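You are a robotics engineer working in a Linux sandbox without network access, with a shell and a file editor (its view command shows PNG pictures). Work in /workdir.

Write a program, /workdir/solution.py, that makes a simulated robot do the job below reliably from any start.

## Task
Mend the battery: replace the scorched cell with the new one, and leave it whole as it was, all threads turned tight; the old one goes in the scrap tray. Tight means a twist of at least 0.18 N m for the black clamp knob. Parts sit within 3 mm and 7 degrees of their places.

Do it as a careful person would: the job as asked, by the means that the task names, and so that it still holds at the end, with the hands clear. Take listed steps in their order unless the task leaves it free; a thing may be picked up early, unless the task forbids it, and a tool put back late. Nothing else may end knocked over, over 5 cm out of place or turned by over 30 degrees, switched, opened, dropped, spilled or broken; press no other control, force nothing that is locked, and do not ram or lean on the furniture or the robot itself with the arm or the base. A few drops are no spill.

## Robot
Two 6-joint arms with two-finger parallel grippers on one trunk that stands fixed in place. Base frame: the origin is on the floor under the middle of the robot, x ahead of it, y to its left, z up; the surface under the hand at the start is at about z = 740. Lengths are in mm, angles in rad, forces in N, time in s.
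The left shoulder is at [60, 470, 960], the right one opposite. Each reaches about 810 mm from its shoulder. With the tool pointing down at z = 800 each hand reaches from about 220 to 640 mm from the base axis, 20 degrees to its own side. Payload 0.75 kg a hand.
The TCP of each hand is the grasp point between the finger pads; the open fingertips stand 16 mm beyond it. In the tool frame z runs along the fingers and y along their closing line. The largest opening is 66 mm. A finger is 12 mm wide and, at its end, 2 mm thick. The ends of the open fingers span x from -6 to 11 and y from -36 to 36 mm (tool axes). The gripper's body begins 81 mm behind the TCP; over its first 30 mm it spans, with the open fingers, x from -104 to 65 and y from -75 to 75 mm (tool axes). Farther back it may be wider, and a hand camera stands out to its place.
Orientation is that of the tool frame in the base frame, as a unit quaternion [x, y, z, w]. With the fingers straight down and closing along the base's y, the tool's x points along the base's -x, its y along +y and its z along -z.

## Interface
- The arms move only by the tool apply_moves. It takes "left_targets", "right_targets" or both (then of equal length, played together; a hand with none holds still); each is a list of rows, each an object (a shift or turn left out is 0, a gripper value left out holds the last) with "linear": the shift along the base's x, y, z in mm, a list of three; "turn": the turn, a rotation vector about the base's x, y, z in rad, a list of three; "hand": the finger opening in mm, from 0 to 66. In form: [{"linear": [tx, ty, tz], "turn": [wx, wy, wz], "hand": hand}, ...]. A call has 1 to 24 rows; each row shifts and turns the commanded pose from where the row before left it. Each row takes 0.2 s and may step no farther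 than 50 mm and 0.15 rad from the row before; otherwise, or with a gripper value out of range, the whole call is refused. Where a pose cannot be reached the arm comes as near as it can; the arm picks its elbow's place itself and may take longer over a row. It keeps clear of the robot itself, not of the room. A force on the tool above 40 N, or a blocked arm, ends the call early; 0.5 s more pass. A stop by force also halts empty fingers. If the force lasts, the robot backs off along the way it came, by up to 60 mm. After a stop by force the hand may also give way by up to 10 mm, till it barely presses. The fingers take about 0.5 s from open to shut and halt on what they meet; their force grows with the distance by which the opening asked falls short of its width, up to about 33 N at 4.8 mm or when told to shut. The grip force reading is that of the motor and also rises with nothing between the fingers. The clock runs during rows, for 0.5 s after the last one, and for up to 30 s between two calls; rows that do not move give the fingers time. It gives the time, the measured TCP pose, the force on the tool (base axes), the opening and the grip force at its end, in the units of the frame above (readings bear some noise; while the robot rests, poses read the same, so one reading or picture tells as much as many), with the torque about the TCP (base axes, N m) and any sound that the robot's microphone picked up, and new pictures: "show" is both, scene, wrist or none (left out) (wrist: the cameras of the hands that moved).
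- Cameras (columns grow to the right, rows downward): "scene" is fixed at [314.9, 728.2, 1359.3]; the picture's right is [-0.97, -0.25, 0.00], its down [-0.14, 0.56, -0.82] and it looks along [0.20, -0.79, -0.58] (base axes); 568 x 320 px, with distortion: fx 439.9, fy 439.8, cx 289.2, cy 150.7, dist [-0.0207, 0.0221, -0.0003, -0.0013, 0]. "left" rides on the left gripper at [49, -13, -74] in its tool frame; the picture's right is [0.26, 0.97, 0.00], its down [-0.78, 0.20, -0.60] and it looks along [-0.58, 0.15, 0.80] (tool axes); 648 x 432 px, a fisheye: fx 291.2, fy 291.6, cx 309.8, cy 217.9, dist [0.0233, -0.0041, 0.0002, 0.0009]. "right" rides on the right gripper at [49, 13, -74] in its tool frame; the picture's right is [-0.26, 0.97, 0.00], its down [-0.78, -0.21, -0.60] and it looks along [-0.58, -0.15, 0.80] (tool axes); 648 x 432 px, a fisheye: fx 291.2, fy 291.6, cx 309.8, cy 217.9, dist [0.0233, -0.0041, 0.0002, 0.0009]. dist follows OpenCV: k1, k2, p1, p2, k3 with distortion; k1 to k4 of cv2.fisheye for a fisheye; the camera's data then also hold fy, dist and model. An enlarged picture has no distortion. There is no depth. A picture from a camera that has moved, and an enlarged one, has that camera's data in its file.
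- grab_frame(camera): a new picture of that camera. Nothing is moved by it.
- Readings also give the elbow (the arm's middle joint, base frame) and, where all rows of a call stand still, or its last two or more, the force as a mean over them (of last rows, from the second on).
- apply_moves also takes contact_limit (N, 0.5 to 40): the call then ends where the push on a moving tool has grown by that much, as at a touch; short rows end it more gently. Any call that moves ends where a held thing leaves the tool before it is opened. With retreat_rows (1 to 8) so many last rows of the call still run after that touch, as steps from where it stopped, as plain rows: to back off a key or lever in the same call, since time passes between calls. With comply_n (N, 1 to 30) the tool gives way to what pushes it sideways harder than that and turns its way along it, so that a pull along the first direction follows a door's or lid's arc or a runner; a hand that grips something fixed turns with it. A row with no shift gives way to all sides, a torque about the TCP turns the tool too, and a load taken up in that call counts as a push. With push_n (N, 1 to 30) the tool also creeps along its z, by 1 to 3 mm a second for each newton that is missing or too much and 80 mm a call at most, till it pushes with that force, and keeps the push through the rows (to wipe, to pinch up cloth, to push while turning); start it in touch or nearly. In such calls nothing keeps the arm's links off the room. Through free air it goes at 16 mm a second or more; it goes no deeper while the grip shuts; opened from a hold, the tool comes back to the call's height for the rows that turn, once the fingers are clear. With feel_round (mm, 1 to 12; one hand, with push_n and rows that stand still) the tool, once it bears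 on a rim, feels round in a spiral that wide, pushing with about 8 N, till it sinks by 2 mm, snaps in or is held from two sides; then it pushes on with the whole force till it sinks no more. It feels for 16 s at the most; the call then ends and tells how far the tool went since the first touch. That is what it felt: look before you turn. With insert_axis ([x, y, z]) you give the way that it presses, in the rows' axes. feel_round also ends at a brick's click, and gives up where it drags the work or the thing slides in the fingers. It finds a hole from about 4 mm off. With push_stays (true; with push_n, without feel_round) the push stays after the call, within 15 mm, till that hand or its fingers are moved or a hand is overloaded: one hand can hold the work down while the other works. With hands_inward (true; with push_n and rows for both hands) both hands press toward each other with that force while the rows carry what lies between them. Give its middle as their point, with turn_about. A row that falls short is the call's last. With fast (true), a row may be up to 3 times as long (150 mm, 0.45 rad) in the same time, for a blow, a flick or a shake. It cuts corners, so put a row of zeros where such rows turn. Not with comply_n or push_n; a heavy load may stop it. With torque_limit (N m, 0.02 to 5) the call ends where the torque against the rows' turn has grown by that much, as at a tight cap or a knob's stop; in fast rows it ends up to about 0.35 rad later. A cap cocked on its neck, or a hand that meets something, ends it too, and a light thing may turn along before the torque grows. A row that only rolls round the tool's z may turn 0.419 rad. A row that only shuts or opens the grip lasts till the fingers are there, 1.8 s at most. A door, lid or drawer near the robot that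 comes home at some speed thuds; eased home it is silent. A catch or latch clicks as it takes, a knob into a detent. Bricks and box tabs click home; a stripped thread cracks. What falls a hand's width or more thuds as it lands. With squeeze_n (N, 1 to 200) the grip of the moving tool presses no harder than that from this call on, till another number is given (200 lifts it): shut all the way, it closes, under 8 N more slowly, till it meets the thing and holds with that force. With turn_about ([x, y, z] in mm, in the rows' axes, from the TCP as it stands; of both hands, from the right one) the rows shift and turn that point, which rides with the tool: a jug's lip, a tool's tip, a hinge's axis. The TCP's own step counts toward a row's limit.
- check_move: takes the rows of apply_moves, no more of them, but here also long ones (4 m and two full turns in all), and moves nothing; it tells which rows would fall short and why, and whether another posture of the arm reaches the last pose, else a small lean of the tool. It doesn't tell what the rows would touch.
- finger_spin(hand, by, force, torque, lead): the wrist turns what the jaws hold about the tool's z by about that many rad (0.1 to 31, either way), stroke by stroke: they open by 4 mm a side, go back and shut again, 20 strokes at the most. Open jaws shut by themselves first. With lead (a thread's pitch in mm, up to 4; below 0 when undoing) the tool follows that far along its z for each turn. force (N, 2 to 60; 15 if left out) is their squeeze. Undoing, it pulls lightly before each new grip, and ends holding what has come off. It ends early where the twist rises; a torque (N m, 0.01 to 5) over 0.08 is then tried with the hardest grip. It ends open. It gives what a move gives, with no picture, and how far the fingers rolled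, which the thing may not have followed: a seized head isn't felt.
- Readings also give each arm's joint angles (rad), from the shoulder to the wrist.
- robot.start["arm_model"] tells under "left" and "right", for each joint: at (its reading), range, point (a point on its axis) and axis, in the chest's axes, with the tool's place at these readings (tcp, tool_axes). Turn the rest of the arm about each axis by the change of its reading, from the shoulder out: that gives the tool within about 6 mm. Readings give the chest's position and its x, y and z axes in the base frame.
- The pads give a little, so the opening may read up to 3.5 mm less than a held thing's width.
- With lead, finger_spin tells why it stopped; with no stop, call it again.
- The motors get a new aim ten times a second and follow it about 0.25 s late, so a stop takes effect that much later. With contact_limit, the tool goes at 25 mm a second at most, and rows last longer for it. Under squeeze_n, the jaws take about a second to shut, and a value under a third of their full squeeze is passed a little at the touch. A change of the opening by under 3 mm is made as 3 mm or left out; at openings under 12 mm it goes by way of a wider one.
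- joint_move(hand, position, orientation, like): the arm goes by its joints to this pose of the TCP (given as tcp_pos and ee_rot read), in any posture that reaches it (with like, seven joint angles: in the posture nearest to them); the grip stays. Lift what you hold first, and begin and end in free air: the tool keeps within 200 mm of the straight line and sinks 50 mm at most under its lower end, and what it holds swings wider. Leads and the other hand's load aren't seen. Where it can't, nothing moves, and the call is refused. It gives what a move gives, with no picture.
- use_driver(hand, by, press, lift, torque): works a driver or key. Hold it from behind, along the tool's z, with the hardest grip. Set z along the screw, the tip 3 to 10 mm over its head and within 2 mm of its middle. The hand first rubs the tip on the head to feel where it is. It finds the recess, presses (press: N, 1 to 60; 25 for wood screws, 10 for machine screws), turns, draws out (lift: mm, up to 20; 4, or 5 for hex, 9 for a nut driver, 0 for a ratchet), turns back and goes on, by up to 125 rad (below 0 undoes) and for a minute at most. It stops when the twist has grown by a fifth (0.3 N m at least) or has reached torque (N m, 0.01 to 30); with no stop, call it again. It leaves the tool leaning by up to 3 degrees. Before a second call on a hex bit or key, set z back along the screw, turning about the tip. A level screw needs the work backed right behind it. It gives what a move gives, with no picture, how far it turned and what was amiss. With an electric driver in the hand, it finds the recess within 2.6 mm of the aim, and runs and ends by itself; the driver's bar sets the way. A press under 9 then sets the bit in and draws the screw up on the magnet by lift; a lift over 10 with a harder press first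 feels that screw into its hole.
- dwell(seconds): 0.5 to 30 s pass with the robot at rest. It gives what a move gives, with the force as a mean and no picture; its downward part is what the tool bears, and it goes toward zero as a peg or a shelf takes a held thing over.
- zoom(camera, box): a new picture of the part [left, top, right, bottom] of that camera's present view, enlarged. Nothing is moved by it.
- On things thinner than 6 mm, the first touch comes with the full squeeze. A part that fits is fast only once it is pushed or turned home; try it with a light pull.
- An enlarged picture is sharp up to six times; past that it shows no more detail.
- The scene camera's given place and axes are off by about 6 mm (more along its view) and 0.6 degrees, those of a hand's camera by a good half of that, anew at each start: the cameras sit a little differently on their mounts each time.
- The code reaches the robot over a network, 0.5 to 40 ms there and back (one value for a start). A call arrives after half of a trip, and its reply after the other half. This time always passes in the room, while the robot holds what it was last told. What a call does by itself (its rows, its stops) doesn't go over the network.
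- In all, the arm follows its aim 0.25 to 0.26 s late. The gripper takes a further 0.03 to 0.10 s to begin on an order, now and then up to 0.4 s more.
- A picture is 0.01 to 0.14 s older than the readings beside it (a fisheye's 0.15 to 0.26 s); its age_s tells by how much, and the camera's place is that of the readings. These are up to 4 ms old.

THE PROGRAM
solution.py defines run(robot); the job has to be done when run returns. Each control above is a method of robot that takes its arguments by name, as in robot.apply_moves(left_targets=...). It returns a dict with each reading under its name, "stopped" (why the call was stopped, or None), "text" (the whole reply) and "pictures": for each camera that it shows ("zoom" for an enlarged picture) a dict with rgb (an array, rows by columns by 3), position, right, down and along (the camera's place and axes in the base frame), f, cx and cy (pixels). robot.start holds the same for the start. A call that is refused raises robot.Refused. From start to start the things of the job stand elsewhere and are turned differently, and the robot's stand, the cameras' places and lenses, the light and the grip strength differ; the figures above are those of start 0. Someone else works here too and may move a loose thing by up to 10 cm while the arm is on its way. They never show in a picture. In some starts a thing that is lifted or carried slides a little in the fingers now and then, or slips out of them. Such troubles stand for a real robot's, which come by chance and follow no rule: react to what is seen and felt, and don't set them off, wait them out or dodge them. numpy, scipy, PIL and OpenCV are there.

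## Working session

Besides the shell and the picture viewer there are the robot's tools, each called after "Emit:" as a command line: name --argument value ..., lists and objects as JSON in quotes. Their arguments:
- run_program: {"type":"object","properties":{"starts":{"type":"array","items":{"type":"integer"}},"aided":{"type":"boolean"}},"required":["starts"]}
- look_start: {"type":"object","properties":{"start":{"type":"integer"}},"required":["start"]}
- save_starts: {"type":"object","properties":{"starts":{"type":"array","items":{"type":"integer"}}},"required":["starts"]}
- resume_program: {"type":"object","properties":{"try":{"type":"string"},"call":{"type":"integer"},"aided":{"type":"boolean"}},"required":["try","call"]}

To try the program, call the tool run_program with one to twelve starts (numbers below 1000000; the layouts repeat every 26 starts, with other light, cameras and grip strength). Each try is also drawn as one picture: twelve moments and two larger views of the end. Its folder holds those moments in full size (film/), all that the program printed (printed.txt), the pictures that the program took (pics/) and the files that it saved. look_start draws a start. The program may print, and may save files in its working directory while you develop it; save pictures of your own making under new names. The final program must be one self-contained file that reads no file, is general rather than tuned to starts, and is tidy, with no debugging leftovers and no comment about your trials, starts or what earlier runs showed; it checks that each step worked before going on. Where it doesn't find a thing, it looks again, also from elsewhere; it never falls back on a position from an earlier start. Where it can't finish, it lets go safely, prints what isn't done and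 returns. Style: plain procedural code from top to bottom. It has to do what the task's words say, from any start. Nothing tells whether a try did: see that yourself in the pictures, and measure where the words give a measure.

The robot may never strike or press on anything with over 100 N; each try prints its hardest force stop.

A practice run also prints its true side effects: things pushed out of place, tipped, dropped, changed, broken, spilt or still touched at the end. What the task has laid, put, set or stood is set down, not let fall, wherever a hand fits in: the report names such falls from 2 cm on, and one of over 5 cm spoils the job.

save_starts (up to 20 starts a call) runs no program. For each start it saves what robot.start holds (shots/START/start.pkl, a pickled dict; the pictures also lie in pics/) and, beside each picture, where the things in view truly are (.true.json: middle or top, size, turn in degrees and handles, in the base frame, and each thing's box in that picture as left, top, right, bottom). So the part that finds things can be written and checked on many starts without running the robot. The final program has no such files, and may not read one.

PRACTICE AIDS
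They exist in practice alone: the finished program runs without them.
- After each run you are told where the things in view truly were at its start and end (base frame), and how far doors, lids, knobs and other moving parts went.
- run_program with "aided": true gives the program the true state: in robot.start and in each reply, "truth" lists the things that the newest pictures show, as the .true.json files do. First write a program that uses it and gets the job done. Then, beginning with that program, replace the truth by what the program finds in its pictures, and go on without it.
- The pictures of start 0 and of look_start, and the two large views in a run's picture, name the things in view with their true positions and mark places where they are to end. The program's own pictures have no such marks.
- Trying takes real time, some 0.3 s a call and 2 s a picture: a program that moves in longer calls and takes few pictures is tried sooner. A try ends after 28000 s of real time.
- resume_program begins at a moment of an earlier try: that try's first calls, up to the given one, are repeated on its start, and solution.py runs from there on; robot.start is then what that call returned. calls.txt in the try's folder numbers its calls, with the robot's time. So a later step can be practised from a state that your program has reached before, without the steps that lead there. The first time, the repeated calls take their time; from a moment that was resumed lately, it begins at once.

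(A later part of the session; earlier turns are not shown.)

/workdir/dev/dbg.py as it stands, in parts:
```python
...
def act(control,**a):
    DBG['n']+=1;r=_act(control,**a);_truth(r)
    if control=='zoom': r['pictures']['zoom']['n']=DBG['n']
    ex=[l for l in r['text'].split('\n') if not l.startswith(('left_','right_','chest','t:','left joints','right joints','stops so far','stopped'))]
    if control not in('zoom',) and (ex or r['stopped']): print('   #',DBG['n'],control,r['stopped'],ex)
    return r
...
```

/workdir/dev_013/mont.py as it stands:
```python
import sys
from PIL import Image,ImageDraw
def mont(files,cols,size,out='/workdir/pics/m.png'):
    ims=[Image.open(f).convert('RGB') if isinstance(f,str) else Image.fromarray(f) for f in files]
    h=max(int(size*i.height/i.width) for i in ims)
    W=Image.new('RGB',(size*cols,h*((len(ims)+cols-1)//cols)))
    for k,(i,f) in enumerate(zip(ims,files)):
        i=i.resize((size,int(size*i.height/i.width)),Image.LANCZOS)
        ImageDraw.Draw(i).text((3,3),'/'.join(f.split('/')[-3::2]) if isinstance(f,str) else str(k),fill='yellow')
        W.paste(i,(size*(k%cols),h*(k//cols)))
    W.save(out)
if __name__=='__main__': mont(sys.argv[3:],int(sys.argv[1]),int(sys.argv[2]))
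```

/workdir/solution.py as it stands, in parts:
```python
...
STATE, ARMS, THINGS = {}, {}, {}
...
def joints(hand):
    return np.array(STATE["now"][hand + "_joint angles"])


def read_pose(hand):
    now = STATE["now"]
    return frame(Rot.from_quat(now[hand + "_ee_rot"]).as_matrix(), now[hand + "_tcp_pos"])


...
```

```bash
cd /workdir && cat > dev/lg <<'E'
#!/bin/bash
# lg run:start 'from pattern' nlines [grep -v pattern]
f=/workdir/runs/${1/:/_start}/printed.txt
grep -v '^$' $f | sed -n "/$2/,\$p" | grep -Ev "${4:-^       st|^     fit|^     error|^  sight_battery}" | head -${3:-60} | sed 's/  */ /g;s/\[ /[/g' | cut -c1-${W:-170}
E
chmod +x dev/lg; dev/lg 014:2 '>> fit_lid' 110; echo; grep -A12 '!!' runs/014_start*/printed.txt | cut -c1-200
```

```text
>> fit_lid ['left'] call 195 t 284.2 real 417
 travel [] 195+1 -> [-3.4 -1.5 126.7] ax [0.3 0. ] yaw -0.7 F [-6.2, 5.9, -0.8] Mz -0.08 w 55.4 lead [-5 -14 -10 -3 -5 8]
>> insert ['left', 25.0] call 197 t 289.0 real 426
 go_exactly [1.5, 3, 0.8] 197+2 -> [0.3 -0.1 107.7] ax [-0.2 0. ] yaw 0.2 F [-8.1, 7.7, -1.5] Mz 0.09 w 55.4 lead [-5 -9 -18 1 0 -9]
 go_exactly [0.5, 1.5] 200+5 -> [-0.3 -0.1 99.2] ax [0.2 -0.4] yaw 0.4 F [-7.1, 6.0, -0.8] Mz 0.05 w 55.4 lead [-6 -18 -15 0 -1 -11]
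 lower [25.0, -4] 205+9 -> 1.38 [-0.4 -1.4 71.4] ax [-0.4 0.1] yaw 0.5 F [3.1, -2.4, 8.1] Mz 0.0 w 55.4 lead [3 -11 -1 1 -10 -5]
 let_go [] 214+3 -> [0.1 -1.9 90.2] ax [0.7 -0.4] yaw -0.3 F [5.7, -4.5, -0.2] Mz -0.04 w 66.0 lead [3 -18 -3 2 0 -6]
 rise [35] 217+1 -> [2.1 -3.6 123.4] ax [0.7 -0.3] yaw -0.4 F [1.0, -0.4, -3.2] Mz -0.09 w 66.0 lead [2 -45 -9 1 -2 1]
 # 222 grab_frame None ['taken']
true knob [380.0, 229.0, 748.0] -120.0 [380.72 228.86 739.49] 8.669898442407238
>> pick_up ['left', 'knob', np.float64(8.06)] call 222 t 321.4 real 480
 travel [39] 222+1 -> [-92.2 124.5 79.2] ax [0.4 -0.2] yaw 7.5 F [-4.2, 3.8, 1.4] Mz -0.12 w 39.0 lead [-4 -8 -14 3 4 4]
 go_exactly [2.6, 7.0] 224+1 -> [-90.2 125.5 56.8] ax [0.9 -0.5] yaw 8.0 F [-0.1, -1.1, 2.1] Mz 0.0 w 39.0 lead [-5 -8 -1 4 2 -9]
 go_exactly [1.4, 3.0] 226+1 -> [-89. 124.1 34.2] ax [0.1 -0.1] yaw 8.0 F [-4.5, 2.4, 2.7] Mz 0.08 w 39.0 lead [-6 -6 -18 2 3 -6]
 go_exactly [0.8, 1.0] 228+1 -> [-89. 124.3 21.8] ax [0.8 -0.5] yaw 7.9 F [1.0, -0.7, 2.1] Mz 0.02 w 39.0 lead [-8 -6 -1 5 1 -10]
 close_on ['knob'] 229+1 -> [-89.1 124.3 21.6] ax [0.7 -0.8] yaw 8.3 F [0.8, 0.0, 5.4] Mz 0.03 w 26.3 lead [-5 -6 -3 -2 3 -9]
 rise [25] 230+1 -> [-90.3 124.8 23.8] ax [0.1 0. ] yaw 8.1 F [0.5, -0.5, -3.5] Mz -0.04 w 26.3 lead [-5 -32 -14 -4 8 4]
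>> fit_knob ['left'] call 232 t 334.3 real 501
 travel [] 232+1 -> [1. 4.7 127.8] ax [0.1 0.2] yaw -40.9 F [-7.5, 7.0, -1.4] Mz 0.1 w 26.3 lead [9 -5 -22 -3 2 -4]
>> insert ['left', 5.0] call 234 t 338.5 real 509
 go_exactly [1.5, 3, 0.8] 234+2 -> [-0.1 -1. 107. ] ax [0. -0.2] yaw -42.2 F [-5.8, 4.3, 0.1] Mz 0.08 w 26.3 lead [-5 -14 -17 -1 3 -10]
 go_exactly [0.5, 1.5] 237+3 -> [0.2 -0.2 99.1] ax [-0.3 0.1] yaw -42.3 F [4.7, -4.4, 1.0] Mz -0.08 w 26.3 lead [6 -25 1 0 -1 1]
 lower [5.0, -4] 240+5 -> 1.2 [0.5 0.5 91.2] ax [-0.3 0. ] yaw -42.3 F [-10.0, 8.9, 4.1] Mz 0.03 w 26.3 lead [-1 1 -25 2 -2 -7]
 roll [-2.25, 0.2] 245+1 -> [0.8 -0.1 90.7] ax [-1.1 1.4] yaw -171.0 F [-7.5, 6.5, 5.5] Mz 0.13 w 26.3 lead [0 -3 -18 -1 -10 -9]
 let_go [] 246+3 -> [1.4 -0.9 113.7] ax [0.5 -1.4] yaw -170.7 F [3.1, -3.1, -0.6] Mz -0.02 w 39.3 lead [0 -5 -24 -3 7 -8]
 roll [4.5] 249+1 -> [2.1 -1.1 112.7] ax [0.4 -1. ] yaw 86.0 F [-4.4, 5.3, 0.1] Mz -0.04 w 39.3 lead [-1 -14 -10 1 -3 10]
>> tighten_knob ['left'] call 250 t 362.3 real 546
 knob_height [] 250+1 -> 6.25 [2.7 -2.1 112.5] ax [-0.3 -0.6] yaw 85.9 F [-4.4, 5.3, 0.1] Mz -0.04 w 39.3 lead [-1 -14 -10 1 -3 10]
 go_exactly [0.9, 1.2] 251+3 -> [-0. -0.3 112.2] ax [0.8 -0.1] yaw 87.4 F [5.5, -6.0, -1.0] Mz 0.03 w 39.3 lead [-6 -33 2 2 -4 -8]
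 close_on ['knob'] 254+1 -> [0.1 -0.1 112.2] ax [0.8 -0.1] yaw 87.4 F [3.3, -3.6, 0.6] Mz 0.1 w 26.5 lead [-6 -33 1 2 -4 -7]
 roll [-4.5, 0.41] 255+1 -> [-1.1 0.2 112. ] ax [0.3 -0.2] yaw -169.9 F [5.6, -4.3, 0.0] Mz 0.09 w 26.5 lead [-4 -31 -2 -5 -6 -13]
 roll [4.5] 257+1 -> [-1.3 2.3 110. ] ax [0.5 0.2] yaw 86.4 F [0.5, -0.8, -1.6] Mz -0.05 w 39.5 lead [-5 -30 -12 3 1 11]
 knob_height [] 258+1 -> 6.17 [-2. 3. 110.2] ax [0.7 -0.4] yaw 86.7 F [0.5, -0.8, -1.6] Mz -0.05 w 39.5 lead [-5 -30 -12 3 1 11]
 go_exactly [0.9, 1.2] 259+2 -> [-0.3 -0.2 112.3] ax [0.5 -0.3] yaw 88.4 F [2.2, -0.8, 0.5] Mz -0.09 w 39.5 lead [4 -18 -6 4 3 -1]
 close_on ['knob'] 261+1 -> [-0.6 -0.2 112.3] ax [0.3 -0.3] yaw 88.4 F [0.9, 0.2, -0.1] Mz -0.05 w 26.0 lead [4 -19 -4 2 0 0]
 roll [-4.5, 0.41] 262+1 -> [-1.2 0.6 111.7] ax [0.2 -0.3] yaw -168.7 F [0.3, -0.1, -0.1] Mz 0.11 w 26.0 lead [5 -17 -11 1 2 -13]
 roll [4.5] 264+1 -> [-1.4 -0.4 112.8] ax [0.3 -0.3] yaw 87.7 F [0.3, 1.3, 1.4] Mz -0.1 w 39.0 lead [3 -17 -8 2 0 10]
 knob_height [] 265+1 -> 5.58 [-0.4 -1.3 112.4] ax [0.4 -0.4] yaw 87.6 F [0.3, 1.3, 1.4] Mz -0.1 w 39.0 lead [3 -17 -8 2 0 10]
 close_on ['knob'] 266+1 -> [-0. -1.6 112.3] ax [0.6 -0.6] yaw 88.1 F [-1.4, 2.6, 0.0] Mz -0.04 w 26.0 lead [3 -16 -10 1 6 1]
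 roll [-4.5, 0.41] 267+1 -> [0.4 -0.2 112.1] ax [0.4 -0.4] yaw -168.6 F [-1.3, 2.8, -0.1] Mz 0.12 w 26.0 lead [6 -18 -7 1 -1 -17]
 roll [4.5] 269+1 -> [-1.1 -1.1 111.9] ax [0.2 -0.3] yaw 87.4 F [-0.5, 0.7, 0.7] Mz -0.05 w 39.0 lead [3 -18 -7 0 -4 13]
 knob_height [] 270+1 -> 5.26 [-1.8 -0.4 112.3] ax [0.1 -0.4] yaw 87.8 F [-0.5, 0.7, 0.7] Mz -0.05 w 39.0 lead [3 -18 -7 0 -4 13]
 go_exactly [0.9, 1.2] 271+2 -> [0.3 0.1 111.2] ax [0.4 -0.6] yaw 88.2 F [-1.5, 0.0, 0.5] Mz 0.08 w 39.0 lead [-8 -20 6 2 -8 -5]
 close_on ['knob'] 273+1 -> [0.2 0.1 111.1] ax [0.4 -0.8] yaw 88.3 F [2.6, -3.3, 3.5] Mz 0.01 w 26.0 lead [-7 -18 2 -1 -5 -6]
 roll [-4.5, 0.41] 274+1 -> [0.1 0.4 110.2] ax [0.3 -0.8] yaw -169.1 F [1.0, -2.7, 3.7] Mz 0.14 w 26.0 lead [-6 -19 1 -3 -3 -12]
 roll [4.5] 276+1 -> [0.4 1.6 109.4] ax [0.3 -0.5] yaw 87.5 F [1.2, -1.2, 0.6] Mz -0.05 w 39.0 lead [-6 -20 0 2 -4 9]
 knob_height [] 277+1 -> 4.48 [0.7 1.4 109.3] ax [-0.1 -0.5] yaw 87.6 F [1.2, -1.2, 0.6] Mz -0.05 w 39.0 lead [-6 -20 0 2 -4 9]
 close_on ['knob'] 278+1 -> [0.8 1.3 109.1] ax [0. -0.6] yaw 87.9 F [0.8, -1.1, 1.0] Mz -0.04 w 26.5 lead [-6 -19 -2 2 -1 3]
 roll [-4.5, 0.41] 279+1 -> [-0.7 0.3 108.3] ax [-0.3 -1. ] yaw -169.3 F [2.4, -2.7, 2.0] Mz 0.1 w 26.5 lead [-6 -18 -6 -7 2 -4]
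 roll [4.5] 281+1 -> [-0.9 3.1 107.9] ax [-0.4 -0.2] yaw 87.8 F [-6.0, 4.8, -0.2] Mz -0.06 w 39.5 lead [-6 -18 -8 3 -6 6]
 knob_height [] 282+1 -> 3.61 [-1.2 3.2 107.6] ax [-0.3 0. ] yaw 87.3 F [-6.0, 4.8, -0.2] Mz -0.06 w 39.5 lead [-6 -18 -8 3 -6 6]
 go_exactly [0.9, 1.2] 283+3 -> [-0.7 0.4 109.1] ax [-0.6 0.3] yaw 88.3 F [-5.4, 5.3, -0.8] Mz -0.06 w 39.5 lead [4 -21 -14 3 -6 -1]
 close_on ['knob'] 286+1 -> [-0.3 -0.1 109.3] ax [-0.6 -0. ] yaw 88.3 F [-0.2, 0.4, 0.6] Mz -0.03 w 26.3 lead [5 -20 -14 -1 -2 1]
 roll [-4.5, 0.41] 287+1 -> [-0. -1.1 109.1] ax [-0.5 -0.1] yaw -169.0 F [-2.5, 2.8, 0.2] Mz 0.09 w 26.3 lead [4 -22 -11 -2 -1 -9]
 roll [4.5] 289+1 -> [-0.4 -1.4 110.2] ax [-0.4 0. ] yaw 87.3 F [-3.2, 3.5, -0.4] Mz -0.06 w 39.3 lead [2 -21 -10 1 -4 15]
 knob_height [] 290+1 -> 2.6 [0.7 -2.1 110. ] ax [-0.6 0.4] yaw 87.6 F [-3.2, 3.5, -0.4] Mz -0.06 w 39.3 lead [2 -21 -10 1 -4 15]
 go_exactly [0.9, 1.2] 291+5 -> [-0.2 -0.2 108.6] ax [0.3 -0.2] yaw 87.2 F [1.3, 0.5, -2.1] Mz -0.05 w 39.3 lead [7 -29 -6 -2 -2 2]
 close_on ['knob'] 296+1 -> [-0.3 0. 109.4] ax [0.2 0. ] yaw 87.2 F [-5.2, 6.2, -0.1] Mz -0.09 w 26.3 lead [6 -31 -1 0 -10 1]
 roll [-4.5, 0.41] 297+1 -> [-0.7 -1. 108.2] ax [0.4 -0.2] yaw -169.8 F [6.4, -4.7, 0.1] Mz 0.1 w 26.3 lead [5 -29 -8 -1 1 -15]
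 roll [4.5] 299+1 -> [-1.7 -1.3 109.4] ax [0.5 -0. ] yaw 86.7 F [-1.5, 2.4, -1.2] Mz -0.06 w 39.3 lead [2 -26 -9 2 -2 5]
 knob_height [] 300+1 -> 2.07 [-2.4 -0.7 109.7] ax [0.4 -0. ] yaw 86.8 F [-1.5, 2.4, -1.2] Mz -0.06 w 39.3 lead [2 -26 -9 2 -2 5]
 go_exactly [0.9, 1.2] 301+2 -> [-0.2 0.4 107.5] ax [0.6 -0.3] yaw 86.9 F [4.5, -4.9, 0.0] Mz 0.1 w 39.3 lead [-7 -32 9 2 -8 -8]
 close_on ['knob'] 303+1 -> [-0.2 0.5 107.6] ax [0.6 -0.3] yaw 86.9 F [4.9, -4.1, -0.8] Mz 0.06 w 26.5 lead [-7 -32 8 2 -8 -7]
 roll [-4.5, 0.41] 304+1 -> [-2.1 1.1 107.6] ax [0.2 -0.7] yaw -170.1 F [-0.8, 0.6, -0.2] Mz 0.31 w 26.5 lead [-5 -25 -6 -8 -1 -17]
 roll [4.5] 306+1 -> [-1.5 2.9 107.8] ax [0.3 -0.3] yaw 86.0 F [-4.2, 2.8, -0.9] Mz -0.06 w 39.5 lead [-4 -25 -5 -2 -6 12]
 knob_height [] 307+1 -> 1.49 [-1.8 2.9 107.7] ax [0.4 -0.1] yaw 85.6 F [-4.2, 2.8, -0.9] Mz -0.06 w 39.5 lead [-4 -25 -5 -2 -6 12]
 go_exactly [0.9, 1.2] 308+2 -> [0.1 0.2 107. ] ax [0.2 0.3] yaw 88.4 F [-2.7, 3.3, 0.9] Mz -0.07 w 39.5 lead [6 -17 2 3 -11 -1]
 close_on ['knob'] 310+1 -> [0.3 -0.8 106.9] ax [0.3 0. ] yaw 88.4 F [2.8, -0.5, 4.6] Mz -0.04 w 26.3 lead [6 -18 2 1 -8 0]
 # 312 apply_moves stopped in row 11 (left hand): the torque grew by the amount asked; the commanded pose is now the measured one []
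 roll [-4.5, 0.05] 311+1 -> stopped in row 11 (left hand): the torque grew by the amount asked; the commanded pose is now the measured one [-0.5 -0.8 106.9] ax [0.3 0.1] 
 roll [-0.01] 312+1 -> [-0.5 -0.8 106.9] ax [0.3 0.1] yaw 62.3 F [2.9, -2.9, 1.6] Mz 0.08 w 26.3 lead [0 0 0 0 0 -10]
 roll [-0.01] 313+1 -> [-0.5 -0.8 107. ] ax [0.3 0.1] yaw 62.3 F [2.8, -2.7, 0.8] Mz 0.18 w 26.3 lead [0 0 0 0 0 -20]
 roll [-0.01] 314+1 -> [-0.5 -0.8 107. ] ax [0.3 0.1] yaw 61.7 F [2.4, -2.2, 3.4] Mz 0.26 w 26.3 lead [0 0 0 0 0 -20]
 roll [-0.01] 315+1 -> [-0.6 -0.8 107. ] ax [0.3 0.1] yaw 61.3 F [1.5, -2.6, -0.2] Mz 0.26 w 26.3 lead [0 0 0 0 0 -23]
 roll [-0.01] 316+1 -> [-0.6 -0.8 106.9] ax [0.3 -0. ] yaw 60.6 F [4.9, -4.5, 2.7] Mz 0.34 w 26.3 lead [0 2 -3 -1 3 -21]
 roll [-0.01] 317+1 -> [-0.6 -0.8 107. ] ax [0.3 -0. ] yaw 59.9 F [1.0, -1.7, 3.1] Mz 0.31 w 26.3 lead [0 2 -3 -1 3 -17]
 roll [-0.01] 318+1 -> [-0.6 -0.8 106.9] ax [0.2 -0.1] yaw 59.6 F [6.2, -5.8, 3.1] Mz 0.39 w 26.3 lead [1 1 -2 -3 2 -22]
 roll [-0.01] 319+1 -> [-0.7 -0.7 107. ] ax [0.1 -0.3] yaw 58.8 F [-3.3, 2.6, -4.7] Mz 0.42 w 26.3 lead [2 2 -4 -7 3 -14]
 rise [25] 321+2 -> [-0.9 -0. 132.7] ax [-0.4 0.5] yaw 58.4 F [1.5, 0.3, -3.5] Mz -0.08 w 39.3 lead [5 -22 0 -3 -2 -2]
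 knob_height [] 323+1 -> 0.67 [-0.5 0. 132.6] ax [-0.4 0.7] yaw 58.7 F [1.5, 0.3, -3.5] Mz -0.08 w 39.3 lead [5 -22 0 -3 -2 -2]

runs/014_start10/printed.txt:!! Traceback (most recent call last):
runs/014_start10/printed.txt-  File "solution.py", line 1094, in run
runs/014_start10/printed.txt-    try: _run(robot)
runs/014_start10/printed.txt-         ~~~~^^^^^^^
runs/014_start10/printed.txt-  File "solution.py", line 1032, in run
runs/014_start10/printed.txt-    tighten_knob(h)
runs/014_start10/printed.txt-    ~~~~~~~~~~~~^^^
runs/014_start10/printed.txt-  File "solution.py", line 1078, in g
runs/014_start10/printed.txt-    r=f(*a,**k)
runs/014_start10/printed.txt-  File "solution.py", line 1003, in tighten_knob
runs/014_start10/printed.txt-    knob_height(hand)
runs/014_start10/printed.txt-    ~~~~~~~~~~~^^^^^^
runs/014_start10/printed.txt-  File "solution.py", line 1078, in g
--
runs/014_start4/printed.txt:!! Traceback (most recent call last):
runs/014_start4/printed.txt-  File "solution.py", line 1094, in run
runs/014_start4/printed.txt-    try: _run(robot)
runs/014_start4/printed.txt-         ~~~~^^^^^^^
runs/014_start4/printed.txt-  File "solution.py", line 1031, in run
runs/014_start4/printed.txt-    pick_up(h,name,heading(P[:3,0]) if name=='lid' else best_yaw(h,name,P[:3,3],0,skyline(8,[name]))[1]);f(h)
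runs/014_start4/printed.txt-    ~~~~~~~^^^^^^^^^^^^^^^^^^^^^^^^^^^^^^^^^^^^^^^^^^^^^^^^^^^^^^^^^^^^^^^^^^^^^^^^^^^^^^^^^^^^^^^^^^^^^
runs/014_start4/printed.txt-  File "solution.py", line 1078, in g
runs/014_start4/printed.txt-    r=f(*a,**k)
runs/014_start4/printed.txt-  File "solution.py", line 830, in pick_up
runs/014_start4/printed.txt-    raise RuntimeError(f"the {name} isn't where it was")
runs/014_start4/printed.txt-RuntimeError: the lid isn't where it was
runs/014_start4/printed.txt-
```

```bash
cd /workdir && dev/lg 014:10 '>> fit_lid' 200 '^       st|^     fit|^     error|^  sight_battery|go_exactly|roll .4.5|close_on' | cut -c1-150; echo; dev/lg 014:17 '>> tighten' 200 '^       st|^     fit|^     error|^  sight_battery|go_exactly|roll .4.5|close_on' | cut -c1-150| tail -22;  dev/lg 014:4 '^true lid' 8 xxx
```

```text
>> fit_lid ['left'] call 220 t 314.9 real 436
 travel [] 220+1 -> [-0.2 4.6 125.7] ax [-0.1 -0. ] yaw 0.7 F [-8.5, 6.3, -1.1] Mz 0.08 w 55.4 lead [6 -3 -33 1 11 -7]
>> insert ['left', 25.0] call 222 t 319.3 real 444
 lower [25.0, -4] 229+12 -> 0.22 [1.2 -0.3 70.2] ax [-0.7 0.5] yaw -0.1 F [-10.6, 7.3, 6.6] Mz 0.0 w 55.4 lead [-2 1 -22 -2 -2 -1]
 let_go [] 241+3 -> [1.1 -0.7 88.1] ax [0.2 -0.3] yaw 0.0 F [-4.1, 1.9, 0.9] Mz 0.02 w 65.9 lead [-2 -10 -18 -1 2 -4]
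 rise [35] 244+1 -> [4. -2.3 123. ] ax [0.3 -0.4] yaw -0.1 F [1.1, 0.0, -3.2] Mz 0.05 w 65.9 lead [-2 -38 -18 -2 3 0]
 # 249 grab_frame None ['taken']
true knob [376.0, 116.0, 748.0] 179.0 [376.68 114.18 740.12] -48.50272735061659
>> pick_up ['left', 'knob', np.float64(-48.32)] call 249 t 353.8 real 502
 travel [39] 249+1 -> [-145. -36.1 80.3] ax [0.2 -0.2] yaw -48.2 F [-3.9, 4.6, 1.2] Mz 0.01 w 38.9 lead [4 -3 -24 0 6 1]
 rise [25] 258+1 -> [-146.5 -37.4 22.1] ax [0.7 -0.6] yaw -48.4 F [-0.9, -0.2, -4.1] Mz 0.01 w 26.3 lead [-4 -35 -14 -3 1 0]
>> fit_knob ['left'] call 260 t 367.2 real 523
 travel [] 260+1 -> [-2.3 -0.3 126.5] ax [-0.2 0.1] yaw -34.8 F [-8.4, 6.0, -1.1] Mz -0.09 w 26.3 lead [-3 -4 -29 1 11 4]
>> insert ['left', 5.0] call 262 t 371.3 real 530
 lower [5.0, -4] 274+4 -> 0.5 [-0.5 0.2 90.5] ax [0.2 -0.4] yaw -34.1 F [-5.6, 3.9, 4.7] Mz -0.04 w 26.3 lead [0 -1 -18 1 -2 -3]
 roll [-2.25, 0.2] 278+1 -> [1.6 -1.1 90.5] ax [0.6 -0.1] yaw -162.6 F [-1.0, -0.3, 9.5] Mz 0.08 w 26.3 lead [1 -8 -5 -3 -9 -8]
 let_go [] 279+3 -> [0.8 -0.7 112.2] ax [-0.7 0.5] yaw -162.9 F [-8.7, 6.2, 0.0] Mz 0.09 w 39.2 lead [0 -14 -8 0 -6 -5]
>> tighten_knob ['left'] call 283 t 400.3 real 573
 knob_height [] 283+1 -> 6.1 [0.9 -1.8 112.1] ax [0.1 1.6] yaw -266.2 F [-8.4, 6.4, 0.4] Mz -0.08 w 39.2 lead [0 -15 -6 1 -6 16]
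 roll [-4.5, 0.41] 286+1 -> [-0.7 1.5 112.7] ax [0.1 -0.2] yaw -161.5 F [-1.0, 0.3, 0.3] Mz 0.08 w 26.3 lead [-3 -36 -10 -2 2 -15]
 knob_height [] 289+1 -> 5.9 [0.5 0.9 113. ] ax [0.3 -0.2] yaw -265.6 F [7.7, -6.1, -1.4] Mz -0.07 w 39.2 lead [-3 -36 -8 -1 2 16]
 roll [-4.5, 0.41] 291+1 -> [0.4 0.8 114.4] ax [0.3 -0.2] yaw -161.6 F [5.8, -4.2, -3.1] Mz 0.11 w 25.9 lead [-3 -33 -8 0 1 -16]
 knob_height [] 294+1 -> 5.51 [0.2 1.4 116.8] ax [0.2 -0.6] yaw -265.4 F [-3.0, 1.8, -2.0] Mz -0.06 w 38.9 lead [-3 -33 -4 2 -6 11]
 roll [-4.5, 0.41] 303+1 -> [-0.2 -1.4 112.8] ax [-0.1 0. ] yaw -163.4 F [-9.6, 4.3, -0.5] Mz 0.11 w 25.9 lead [-6 -21 -14 -4 1 -11]
 knob_height [] 306+1 -> 4.55 [1.9 -0.1 113.3] ax [0.3 0.2] yaw -266.9 F [0.5, -1.0, -0.1] Mz -0.06 w 38.9 lead [-3 -20 -14 0 1 8]
 roll [-4.5, 0.41] 312+1 -> [0.4 -0.2 110.2] ax [0.2 -0.1] yaw -161.9 F [-3.1, 1.3, 0.0] Mz 0.08 w 26.3 lead [-5 -27 -7 -1 2 -17]
 knob_height [] 315+1 -> 3.89 [0.2 1.1 111.2] ax [-0. 0.3] yaw -265.3 F [1.6, -0.8, 0.0] Mz -0.06 w 39.2 lead [-4 -27 -4 2 -4 13]
 roll [-4.5, 0.41] 317+1 -> [-0.4 -0.1 111.6] ax [0. 0.1] yaw -161.8 F [-1.2, -1.5, -0.8] Mz 0.08 w 26.3 lead [-6 -25 -5 -1 -1 -12]
 knob_height [] 320+1 -> 2.74 [-0.2 1. 110.7] ax [-0.2 0.8] yaw -265.3 F [-1.1, 1.7, -0.3] Mz -0.07 w 39.2 lead [-3 -25 -8 0 -5 11]
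 roll [-4.5, 0.41] 331+1 -> [-0. -0.1 107.9] ax [0.5 -0.7] yaw -162.7 F [-3.7, 1.2, 0.6] Mz 0.06 w 26.3 lead [-3 -22 -14 -5 -1 -9]
 knob_height [] 334+1 -> 2.62 [1.8 0.6 111. ] ax [1.1 -0.9] yaw -265.9 F [-2.1, 0.4, -0.3] Mz -0.13 w 39.2 lead [-3 -21 -4 1 -3 17]
 roll [-4.5, 0.41] 338+1 -> [0.1 -0.6 107.9] ax [-0.2 0.3] yaw -161.6 F [-8.5, 6.4, 1.2] Mz 0.11 w 26.3 lead [5 -16 -8 -3 -9 -13]
 knob_height [] 341+1 -> 2.22 [1.1 -1.1 108.1] ax [0.3 -0.1] yaw -265.8 F [3.1, -1.9, 1.6] Mz -0.08 w 39.2 lead [3 -17 -9 1 2 17]
 roll [-4.5, 0.41] 343+1 -> [0.4 0.7 107.1] ax [-0. 0.2] yaw -161.4 F [-9.1, 5.9, -0.4] Mz 0.23 w 26.3 lead [5 -18 -9 1 -4 -20]
 knob_height [] 346+1 -> 1.7 [1.3 -0.7 106.9] ax [0.1 0.2] yaw -265.8 F [-1.7, 1.2, -0.2] Mz -0.09 w 39.2 lead [4 -19 -8 2 -2 12]
 # 349 apply_moves stopped in row 5 (left hand): the torque grew by the amount asked; the commanded pose is now the measured one []
 roll [-4.5, 0.41] 348+1 -> stopped in row 5 (left hand): the torque grew by the amount asked; the commanded pose is now the measured one [-9.1 -0.7 1
 roll [-0.01] 349+1 -> [-10. -0.8 111.4] ax [-2. 1.1] yaw -7.3 F [2.9, -1.1, 7.2] Mz 0.05 w 0.0 lead [0 1 1 -2 -5 -14]
 roll [-0.01] 350+1 -> [-9.8 -0.8 111.5] ax [-2. 1.1] yaw -7.5 F [1.6, -2.1, 7.6] Mz 0.09 w 0.0 lead [0 0 3 -2 -6 -22]
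 roll [-0.01] 351+1 -> [-9.9 -0.8 111.6] ax [-2. 1.1] yaw -7.9 F [-7.1, 3.3, 2.4] Mz 0.05 w 0.0 lead [0 1 2 -2 -6 -24]
 roll [-0.01] 352+1 -> [-9.7 -0.9 111.6] ax [-1.9 1. ] yaw -8.6 F [-1.5, 0.6, 6.6] Mz 0.1 w 0.0 lead [0 2 0 -3 -2 -22]
 roll [-0.01] 353+1 -> [-9.7 -0.8 111.7] ax [-1.9 1. ] yaw -9.2 F [-4.8, 2.8, 3.9] Mz 0.11 w 0.0 lead [0 2 -1 -3 -3 -21]
 roll [-0.01] 354+1 -> [-9.7 -0.8 111.7] ax [-1.9 1. ] yaw -9.6 F [-5.2, 3.3, 3.3] Mz 0.15 w 0.0 lead [0 2 0 -2 -3 -23]
 roll [-0.01] 355+1 -> [-9.7 -0.8 111.8] ax [-1.9 1.1] yaw -10.3 F [-4.3, 1.6, 1.4] Mz 0.11 w 0.0 lead [0 2 0 -2 -3 -21]
 roll [-0.01] 356+1 -> [-9.7 -0.8 111.8] ax [-1.9 1.1] yaw -10.8 F [-3.4, 1.7, 3.0] Mz 0.07 w 0.0 lead [0 2 0 -2 -3 -23]
 roll [-0.01] 357+1 -> [-9.7 -0.8 111.8] ax [-1.9 1. ] yaw -11.6 F [-5.0, 2.6, 3.0] Mz 0.11 w 0.0 lead [1 3 -1 -4 -2 -18]
 roll [-0.01] 358+1 -> [-9.7 -0.9 111.8] ax [-1.9 1.1] yaw -11.9 F [-2.5, 0.9, 3.5] Mz 0.06 w 0.0 lead [0 2 1 -2 -4 -24]
 roll [-0.01] 359+1 -> [-9.8 -0.8 111.9] ax [-1.9 1.1] yaw -12.6 F [-11.3, 7.3, -0.1] Mz 0.12 w 0.0 lead [0 2 0 -2 -4 -22]
 roll [-0.01] 360+1 -> [-9.7 -0.9 111.7] ax [-1.9 1.1] yaw -13.0 F [-10.8, 7.3, -0.4] Mz 0.13 w 0.0 lead [0 1 1 -2 -4 -26]
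 roll [-0.01] 361+1 -> [-9.4 -1. 111.7] ax [-2.2 0.8] yaw -14.0 F [-0.1, -0.3, 3.1] Mz 0.04 w 0.0 lead [2 -1 6 -9 -7 -14]
 roll [-0.01] 362+1 -> [-9.5 -1. 111.7] ax [-2.2 0.7] yaw -14.2 F [-4.2, 2.5, 1.9] Mz 0.09 w 0.0 lead [3 0 3 -10 -5 -18]
 rise [25] 364+1 -> [-4.4 -5.5 140.7] ax [-0.7 -0.3] yaw -14.8 F [0.5, -1.2, -3.2] Mz -0.02 w 38.9 lead [1 -24 -6 -10 17 -8]
!! Traceback (most recent call last):
 File "solution.py", line 1094, in run
 try: _run(robot)
 ~~~~^^^^^^^
 File "solution.py", line 1032, in run
 tighten_knob(h)
 ~~~~~~~~~~~~^^^
 File "solution.py", line 1078, in g
 r=f(*a,**k)
 File "solution.py", line 1003, in tighten_knob
 knob_height(hand)
 ~~~~~~~~~~~^^^^^^
 File "solution.py", line 1078, in g
 r=f(*a,**k)
 File "solution.py", line 876, in knob_height
 raise RuntimeError("the knob isn't on the rod")
RuntimeError: the knob isn't on the rod

 roll [-4.5, 0.41] 292+1 -> [-2.1 -0.7 107.1] ax [0.7 -0.5] yaw -169.1 F [-2.2, 0.1, -0.4] Mz 0.05 w 26.2 lead [2 -30 -2 -1 1 -14]
 knob_height [] 295+1 -> 1.76 [-3.2 0.1 106.2] ax [0.3 -0.3] yaw 87.2 F [2.2, -1.9, -1.7] Mz -0.05 w 39.1 lead [1 -28 -7 -2 0 15]
 roll [-4.5, 0.41] 299+1 -> [-0.4 -0.6 107.4] ax [0.2 -0.7] yaw -169.2 F [1.6, -1.8, 2.0] Mz 0.25 w 26.4 lead [-5 -17 -8 -8 -5 -15]
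 knob_height [] 302+1 -> 1.54 [0.7 0.7 108.3] ax [0.5 -0.6] yaw 87.1 F [-4.1, 2.9, 0.0] Mz -0.08 w 39.3 lead [-5 -18 -6 0 -8 14]
 # 305 apply_moves stopped in row 4 (left hand): the torque grew by the amount asked; the commanded pose is now the measured one []
 roll [-4.5, 0.41] 304+1 -> stopped in row 4 (left hand): the torque grew by the amount asked; the commanded pose is now the measured one [3.2 1. 108.
 roll [-0.01] 305+1 -> [3.2 1. 108.5] ax [0.8 -1. ] yaw 13.9 F [3.0, -2.1, -0.3] Mz -0.18 w 26.2 lead [0 0 0 0 0 -14]
 roll [-0.01] 306+1 -> [3.2 1. 108.5] ax [0.6 -1. ] yaw 13.9 F [1.2, -1.6, -1.8] Mz 0.0 w 26.2 lead [1 -1 2 -2 -2 -23]
 roll [-0.01] 307+1 -> [3.1 0.8 108.5] ax [0.8 -1. ] yaw 13.3 F [3.7, -4.5, 0.3] Mz 0.12 w 26.2 lead [0 0 0 0 0 -24]
 roll [-0.01] 308+1 -> [3.1 0.8 108.5] ax [0.7 -1.1] yaw 12.9 F [2.8, -2.2, 0.7] Mz 0.24 w 26.2 lead [1 0 0 -3 0 -24]
 roll [-0.01] 309+1 -> [3.1 0.8 108.5] ax [0.8 -1. ] yaw 12.4 F [2.7, -2.9, -0.5] Mz 0.19 w 26.2 lead [0 0 0 0 0 -28]
 roll [-0.01] 310+1 -> [3.3 1. 108.5] ax [0.7 -1.2] yaw 11.8 F [1.7, -1.5, 1.5] Mz 0.21 w 26.2 lead [2 1 -2 -5 3 -25]
 roll [-0.01] 311+1 -> [3.4 1. 108.5] ax [0.6 -1.1] yaw 11.4 F [2.7, -3.3, 1.3] Mz 0.3 w 26.2 lead [1 -1 1 -3 0 -27]
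 roll [-0.01] 312+1 -> [3.4 1. 108.5] ax [0.6 -1.1] yaw 11.1 F [-1.8, 1.0, -1.7] Mz 0.26 w 26.2 lead [1 -1 1 -3 0 -33]
 roll [-0.01] 313+1 -> [3.3 0.9 108.6] ax [0.6 -1.1] yaw 10.4 F [-1.1, 0.4, -1.7] Mz 0.29 w 26.2 lead [1 0 1 -3 -1 -31]
 roll [-0.01] 314+1 -> [3.4 0.9 108.6] ax [0.7 -1.1] yaw 9.8 F [-3.5, 1.7, -1.1] Mz 0.3 w 26.2 lead [1 0 0 -2 1 -30]
 roll [-0.01] 315+1 -> [3.4 0.8 108.5] ax [0.6 -1.3] yaw 9.1 F [3.1, -2.2, -0.3] Mz 0.17 w 26.2 lead [2 0 0 -5 1 -26]
 roll [-0.01] 316+1 -> [3.4 0.8 108.5] ax [0.6 -1.3] yaw 8.8 F [3.6, -3.9, 1.3] Mz 0.26 w 26.2 lead [2 0 0 -5 1 -32]
 roll [-0.01] 317+1 -> [3.5 0.7 108.5] ax [0.7 -1.2] yaw 8.2 F [4.3, -4.2, 2.0] Mz 0.31 w 26.2 lead [1 1 -1 -4 3 -33]
 roll [-0.01] 318+1 -> [3.6 0.6 108.4] ax [0.7 -1.4] yaw 7.7 F [7.8, -7.0, 3.0] Mz 0.36 w 26.2 lead [2 1 -2 -5 5 -32]
 rise [25] 320+1 -> [5.7 -1.4 136.8] ax [0.8 -1.6] yaw 6.7 F [0.3, 0.4, -4.0] Mz 0.01 w 39.1 lead [2 -25 -2 -7 -2 -16]
 knob_height [] 321+1 -> 1.3 [6. -1. 136.3] ax [0.6 -1.1] yaw 6.8 F [0.3, 0.4, -4.0] Mz 0.01 w 39.1 lead [2 -25 -2 -7 -2 -16]
true lid [432.0, 294.0, 747.0] -115.0 [429.99 293.61 741.28] -25.559247306939767
>> pick_up ['left', 'lid', np.float64(-25.56)] call 207 t 304.7 real 434
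 travel [66] 207+1 -> [-92.4 189.3 78.1] ax [0.3 -0.2] yaw -25.4 F [-5.1, 2.7, 0.5] Mz -0.04 w 66.0 lead [0 -11 -11 -3 2 -1]
 fit 209 49 lid 0.95 [-0.49 -0.46 0.21] [-0.12 0.28 -0.02]
 st 210 - [1.9 -0.1 -20.6] [0.1 0.3 -0.2] > [2.3 0. -1.4] lead [2 -6 0 -3 -4 4] slack [2 15 8] Fz 2.5
 go_exactly [2.6, 7.0] 209+1 -> [-92.8 189.4 58.9] ax [0.8 -0.5] yaw -25.5 F [0.6, -0.1, 2.5] Mz -0.03 w 66.0 lead [2 -6 0 -3 -4 4]
 fit 211 50 lid 0.29 [3.12 -0.19 2.86] [0.01 -0.01 0.3 ]
!! Traceback (most recent call last):
```

View /workdir/runs/014_start10/film.png

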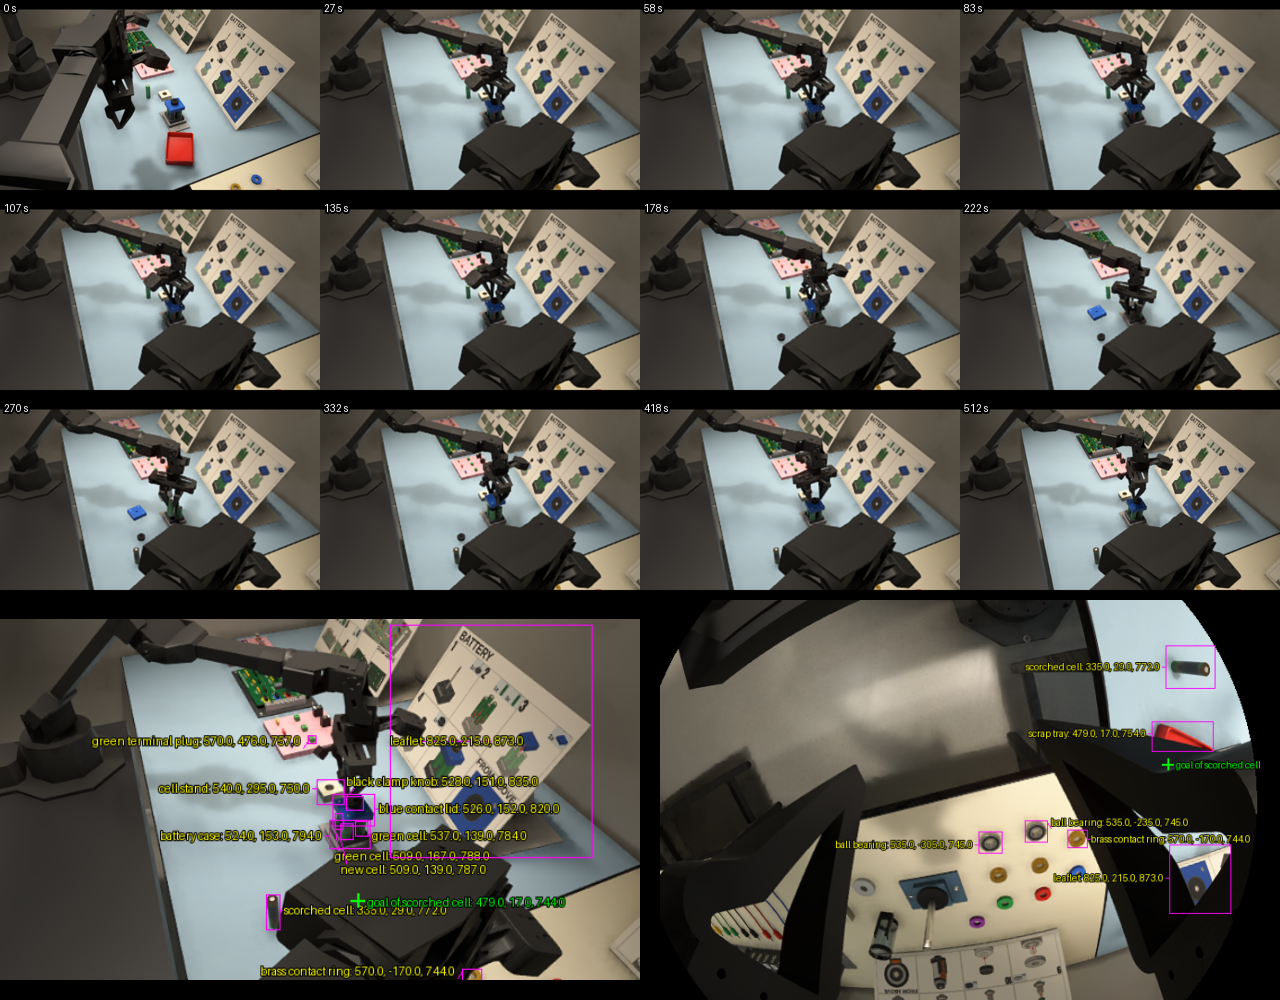

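```bash
cd /workdir && sed -n 300,308p runs/014_start2/calls.txt | cut -c1-150; python3 dev/show.py 014:4 49 50 s500; cat > dev/x5.py <<'E'
def run(robot):
    STATE.update(robot=robot,now=robot.start)
    h='left'
    R=read_pose(h);z=R[:3,2];q0=joints(h)[6];tot=0
    def rows(L,**k):
        r=act('apply_moves',left_targets=L,**k);return r
    for stroke in range(3):
        q0=joints(h)[6];tot=0
        for k in range(30):
            a=0.15 if stroke!=1 else 0.1
            r=rows([{'turn':(z*a/2).tolist()}]*2+[{},{},{}]);tot+=a
            print(stroke,round(tot,2),'lead',round(tot-abs(joints(h)[6]-q0),3),'M',r['left_moment'],'F',r['left_wrist_force'],'w',r['left_width'],r['left_finger_force'],(read_pose(h)[:3,3]-R[:3,3]).round(1),[(t['centre'][2],t['yaw']) for t in r.get('truth',[]) if 'knob' in t['name'] or 'case' in t['name']])
            if abs(r['left_moment'][2])>1.3 or r['left_width']<20: return
        rows([{'hand':39}]);rows([{'turn':(-z*tot/12).tolist()}]*12);rows([{'hand':0}])
E
cat dev/p[0-57]_*.py dev/x5.py dev/dbg.py > solution.py
```

```text
300 435.8 s apply_moves
301 436.2 s zoom
302 437.7 s apply_moves
303 438.6 s apply_moves
304 439.5 s apply_moves
305 442.4 s apply_moves
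306 443.3 s apply_moves
307 446.1 s apply_moves
308 446.4 s zoom
```

Emit:
resume_program --try "014_start2" --call 304 --aided true

```text
start 2: the program ran to its end; ended at 550 s after 72 calls; force stops 0; side effects: pk knob is still touched; picture: runs/015_start2/film.png
truly, at the start (base frame, mm): green cell middle [484.0, 119.0, 782.0], turned -90.0 degrees; green cell middle [456.0, 119.0, 782.0], turned -90.0 degrees; new cell middle [380.0, 131.0, 772.0], turned 32.0 degrees; blue contact lid middle [470.0, 105.0, 817.0], turned -90.0 degrees; black clamp knob middle [470.0, 105.0, 832.0], turned -90.0 degrees; scorched cell middle [456.0, 91.0, 782.0], turned -90.0 degrees; scrap top [352.0, -44.0, 744.0], turned 67.0 degrees; scrap tray middle [352.0, -44.0, 754.0], turned 67.0 degrees; battery case middle [470.0, 105.0, 790.0], turned -90.0 degrees; cell stand middle [490.0, 245.0, 750.0], turned -90.0 degrees; brass contact ring middle [520.0, -220.0, 744.0], turned -90.0 degrees; ball bearing middle [485.0, -285.0, 745.0], turned -90.0 degrees; blue blade fuse middle [468.0, 426.0, 758.0], turned -90.0 degrees
truly, at the end (base frame, mm): green cell middle [481.0, 119.0, 786.0], turned -89.0 degrees; green cell middle [481.0, 91.0, 786.0], turned -91.0 degrees; green cell middle [453.0, 119.0, 784.0], turned -88.0 degrees; new cell middle [454.0, 91.0, 783.0], turned 125.0 degrees; blue contact lid middle [465.0, 104.0, 819.0], turned -89.0 degrees; black clamp knob middle [464.0, 105.0, 834.0], turned 120.0 degrees; scorched cell middle [435.0, 331.0, 772.0], turned -155.0 degrees; scrap top [352.0, -44.0, 744.0], turned 67.0 degrees; battery case middle [467.0, 105.0, 793.0], turned -90.0 degrees; cell stand middle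 [490.0, 245.0, 750.0], turned -90.0 degrees; scrap tray middle [352.0, -44.0, 754.0], turned 67.0 degrees; leaflet middle [773.0, 144.0, 873.0], turned -100.0 degrees; ball bearing middle [485.0, -285.0, 745.0], turned -90.0 degrees; ball bearing middle [485.0, -355.0, 745.0], turned -90.0 degrees; green terminal plug middle [520.0, 426.0, 757.0], turned -90.0 degrees; brass contact ring middle [520.0, -220.0, 744.0], turned -90.0 degrees
```

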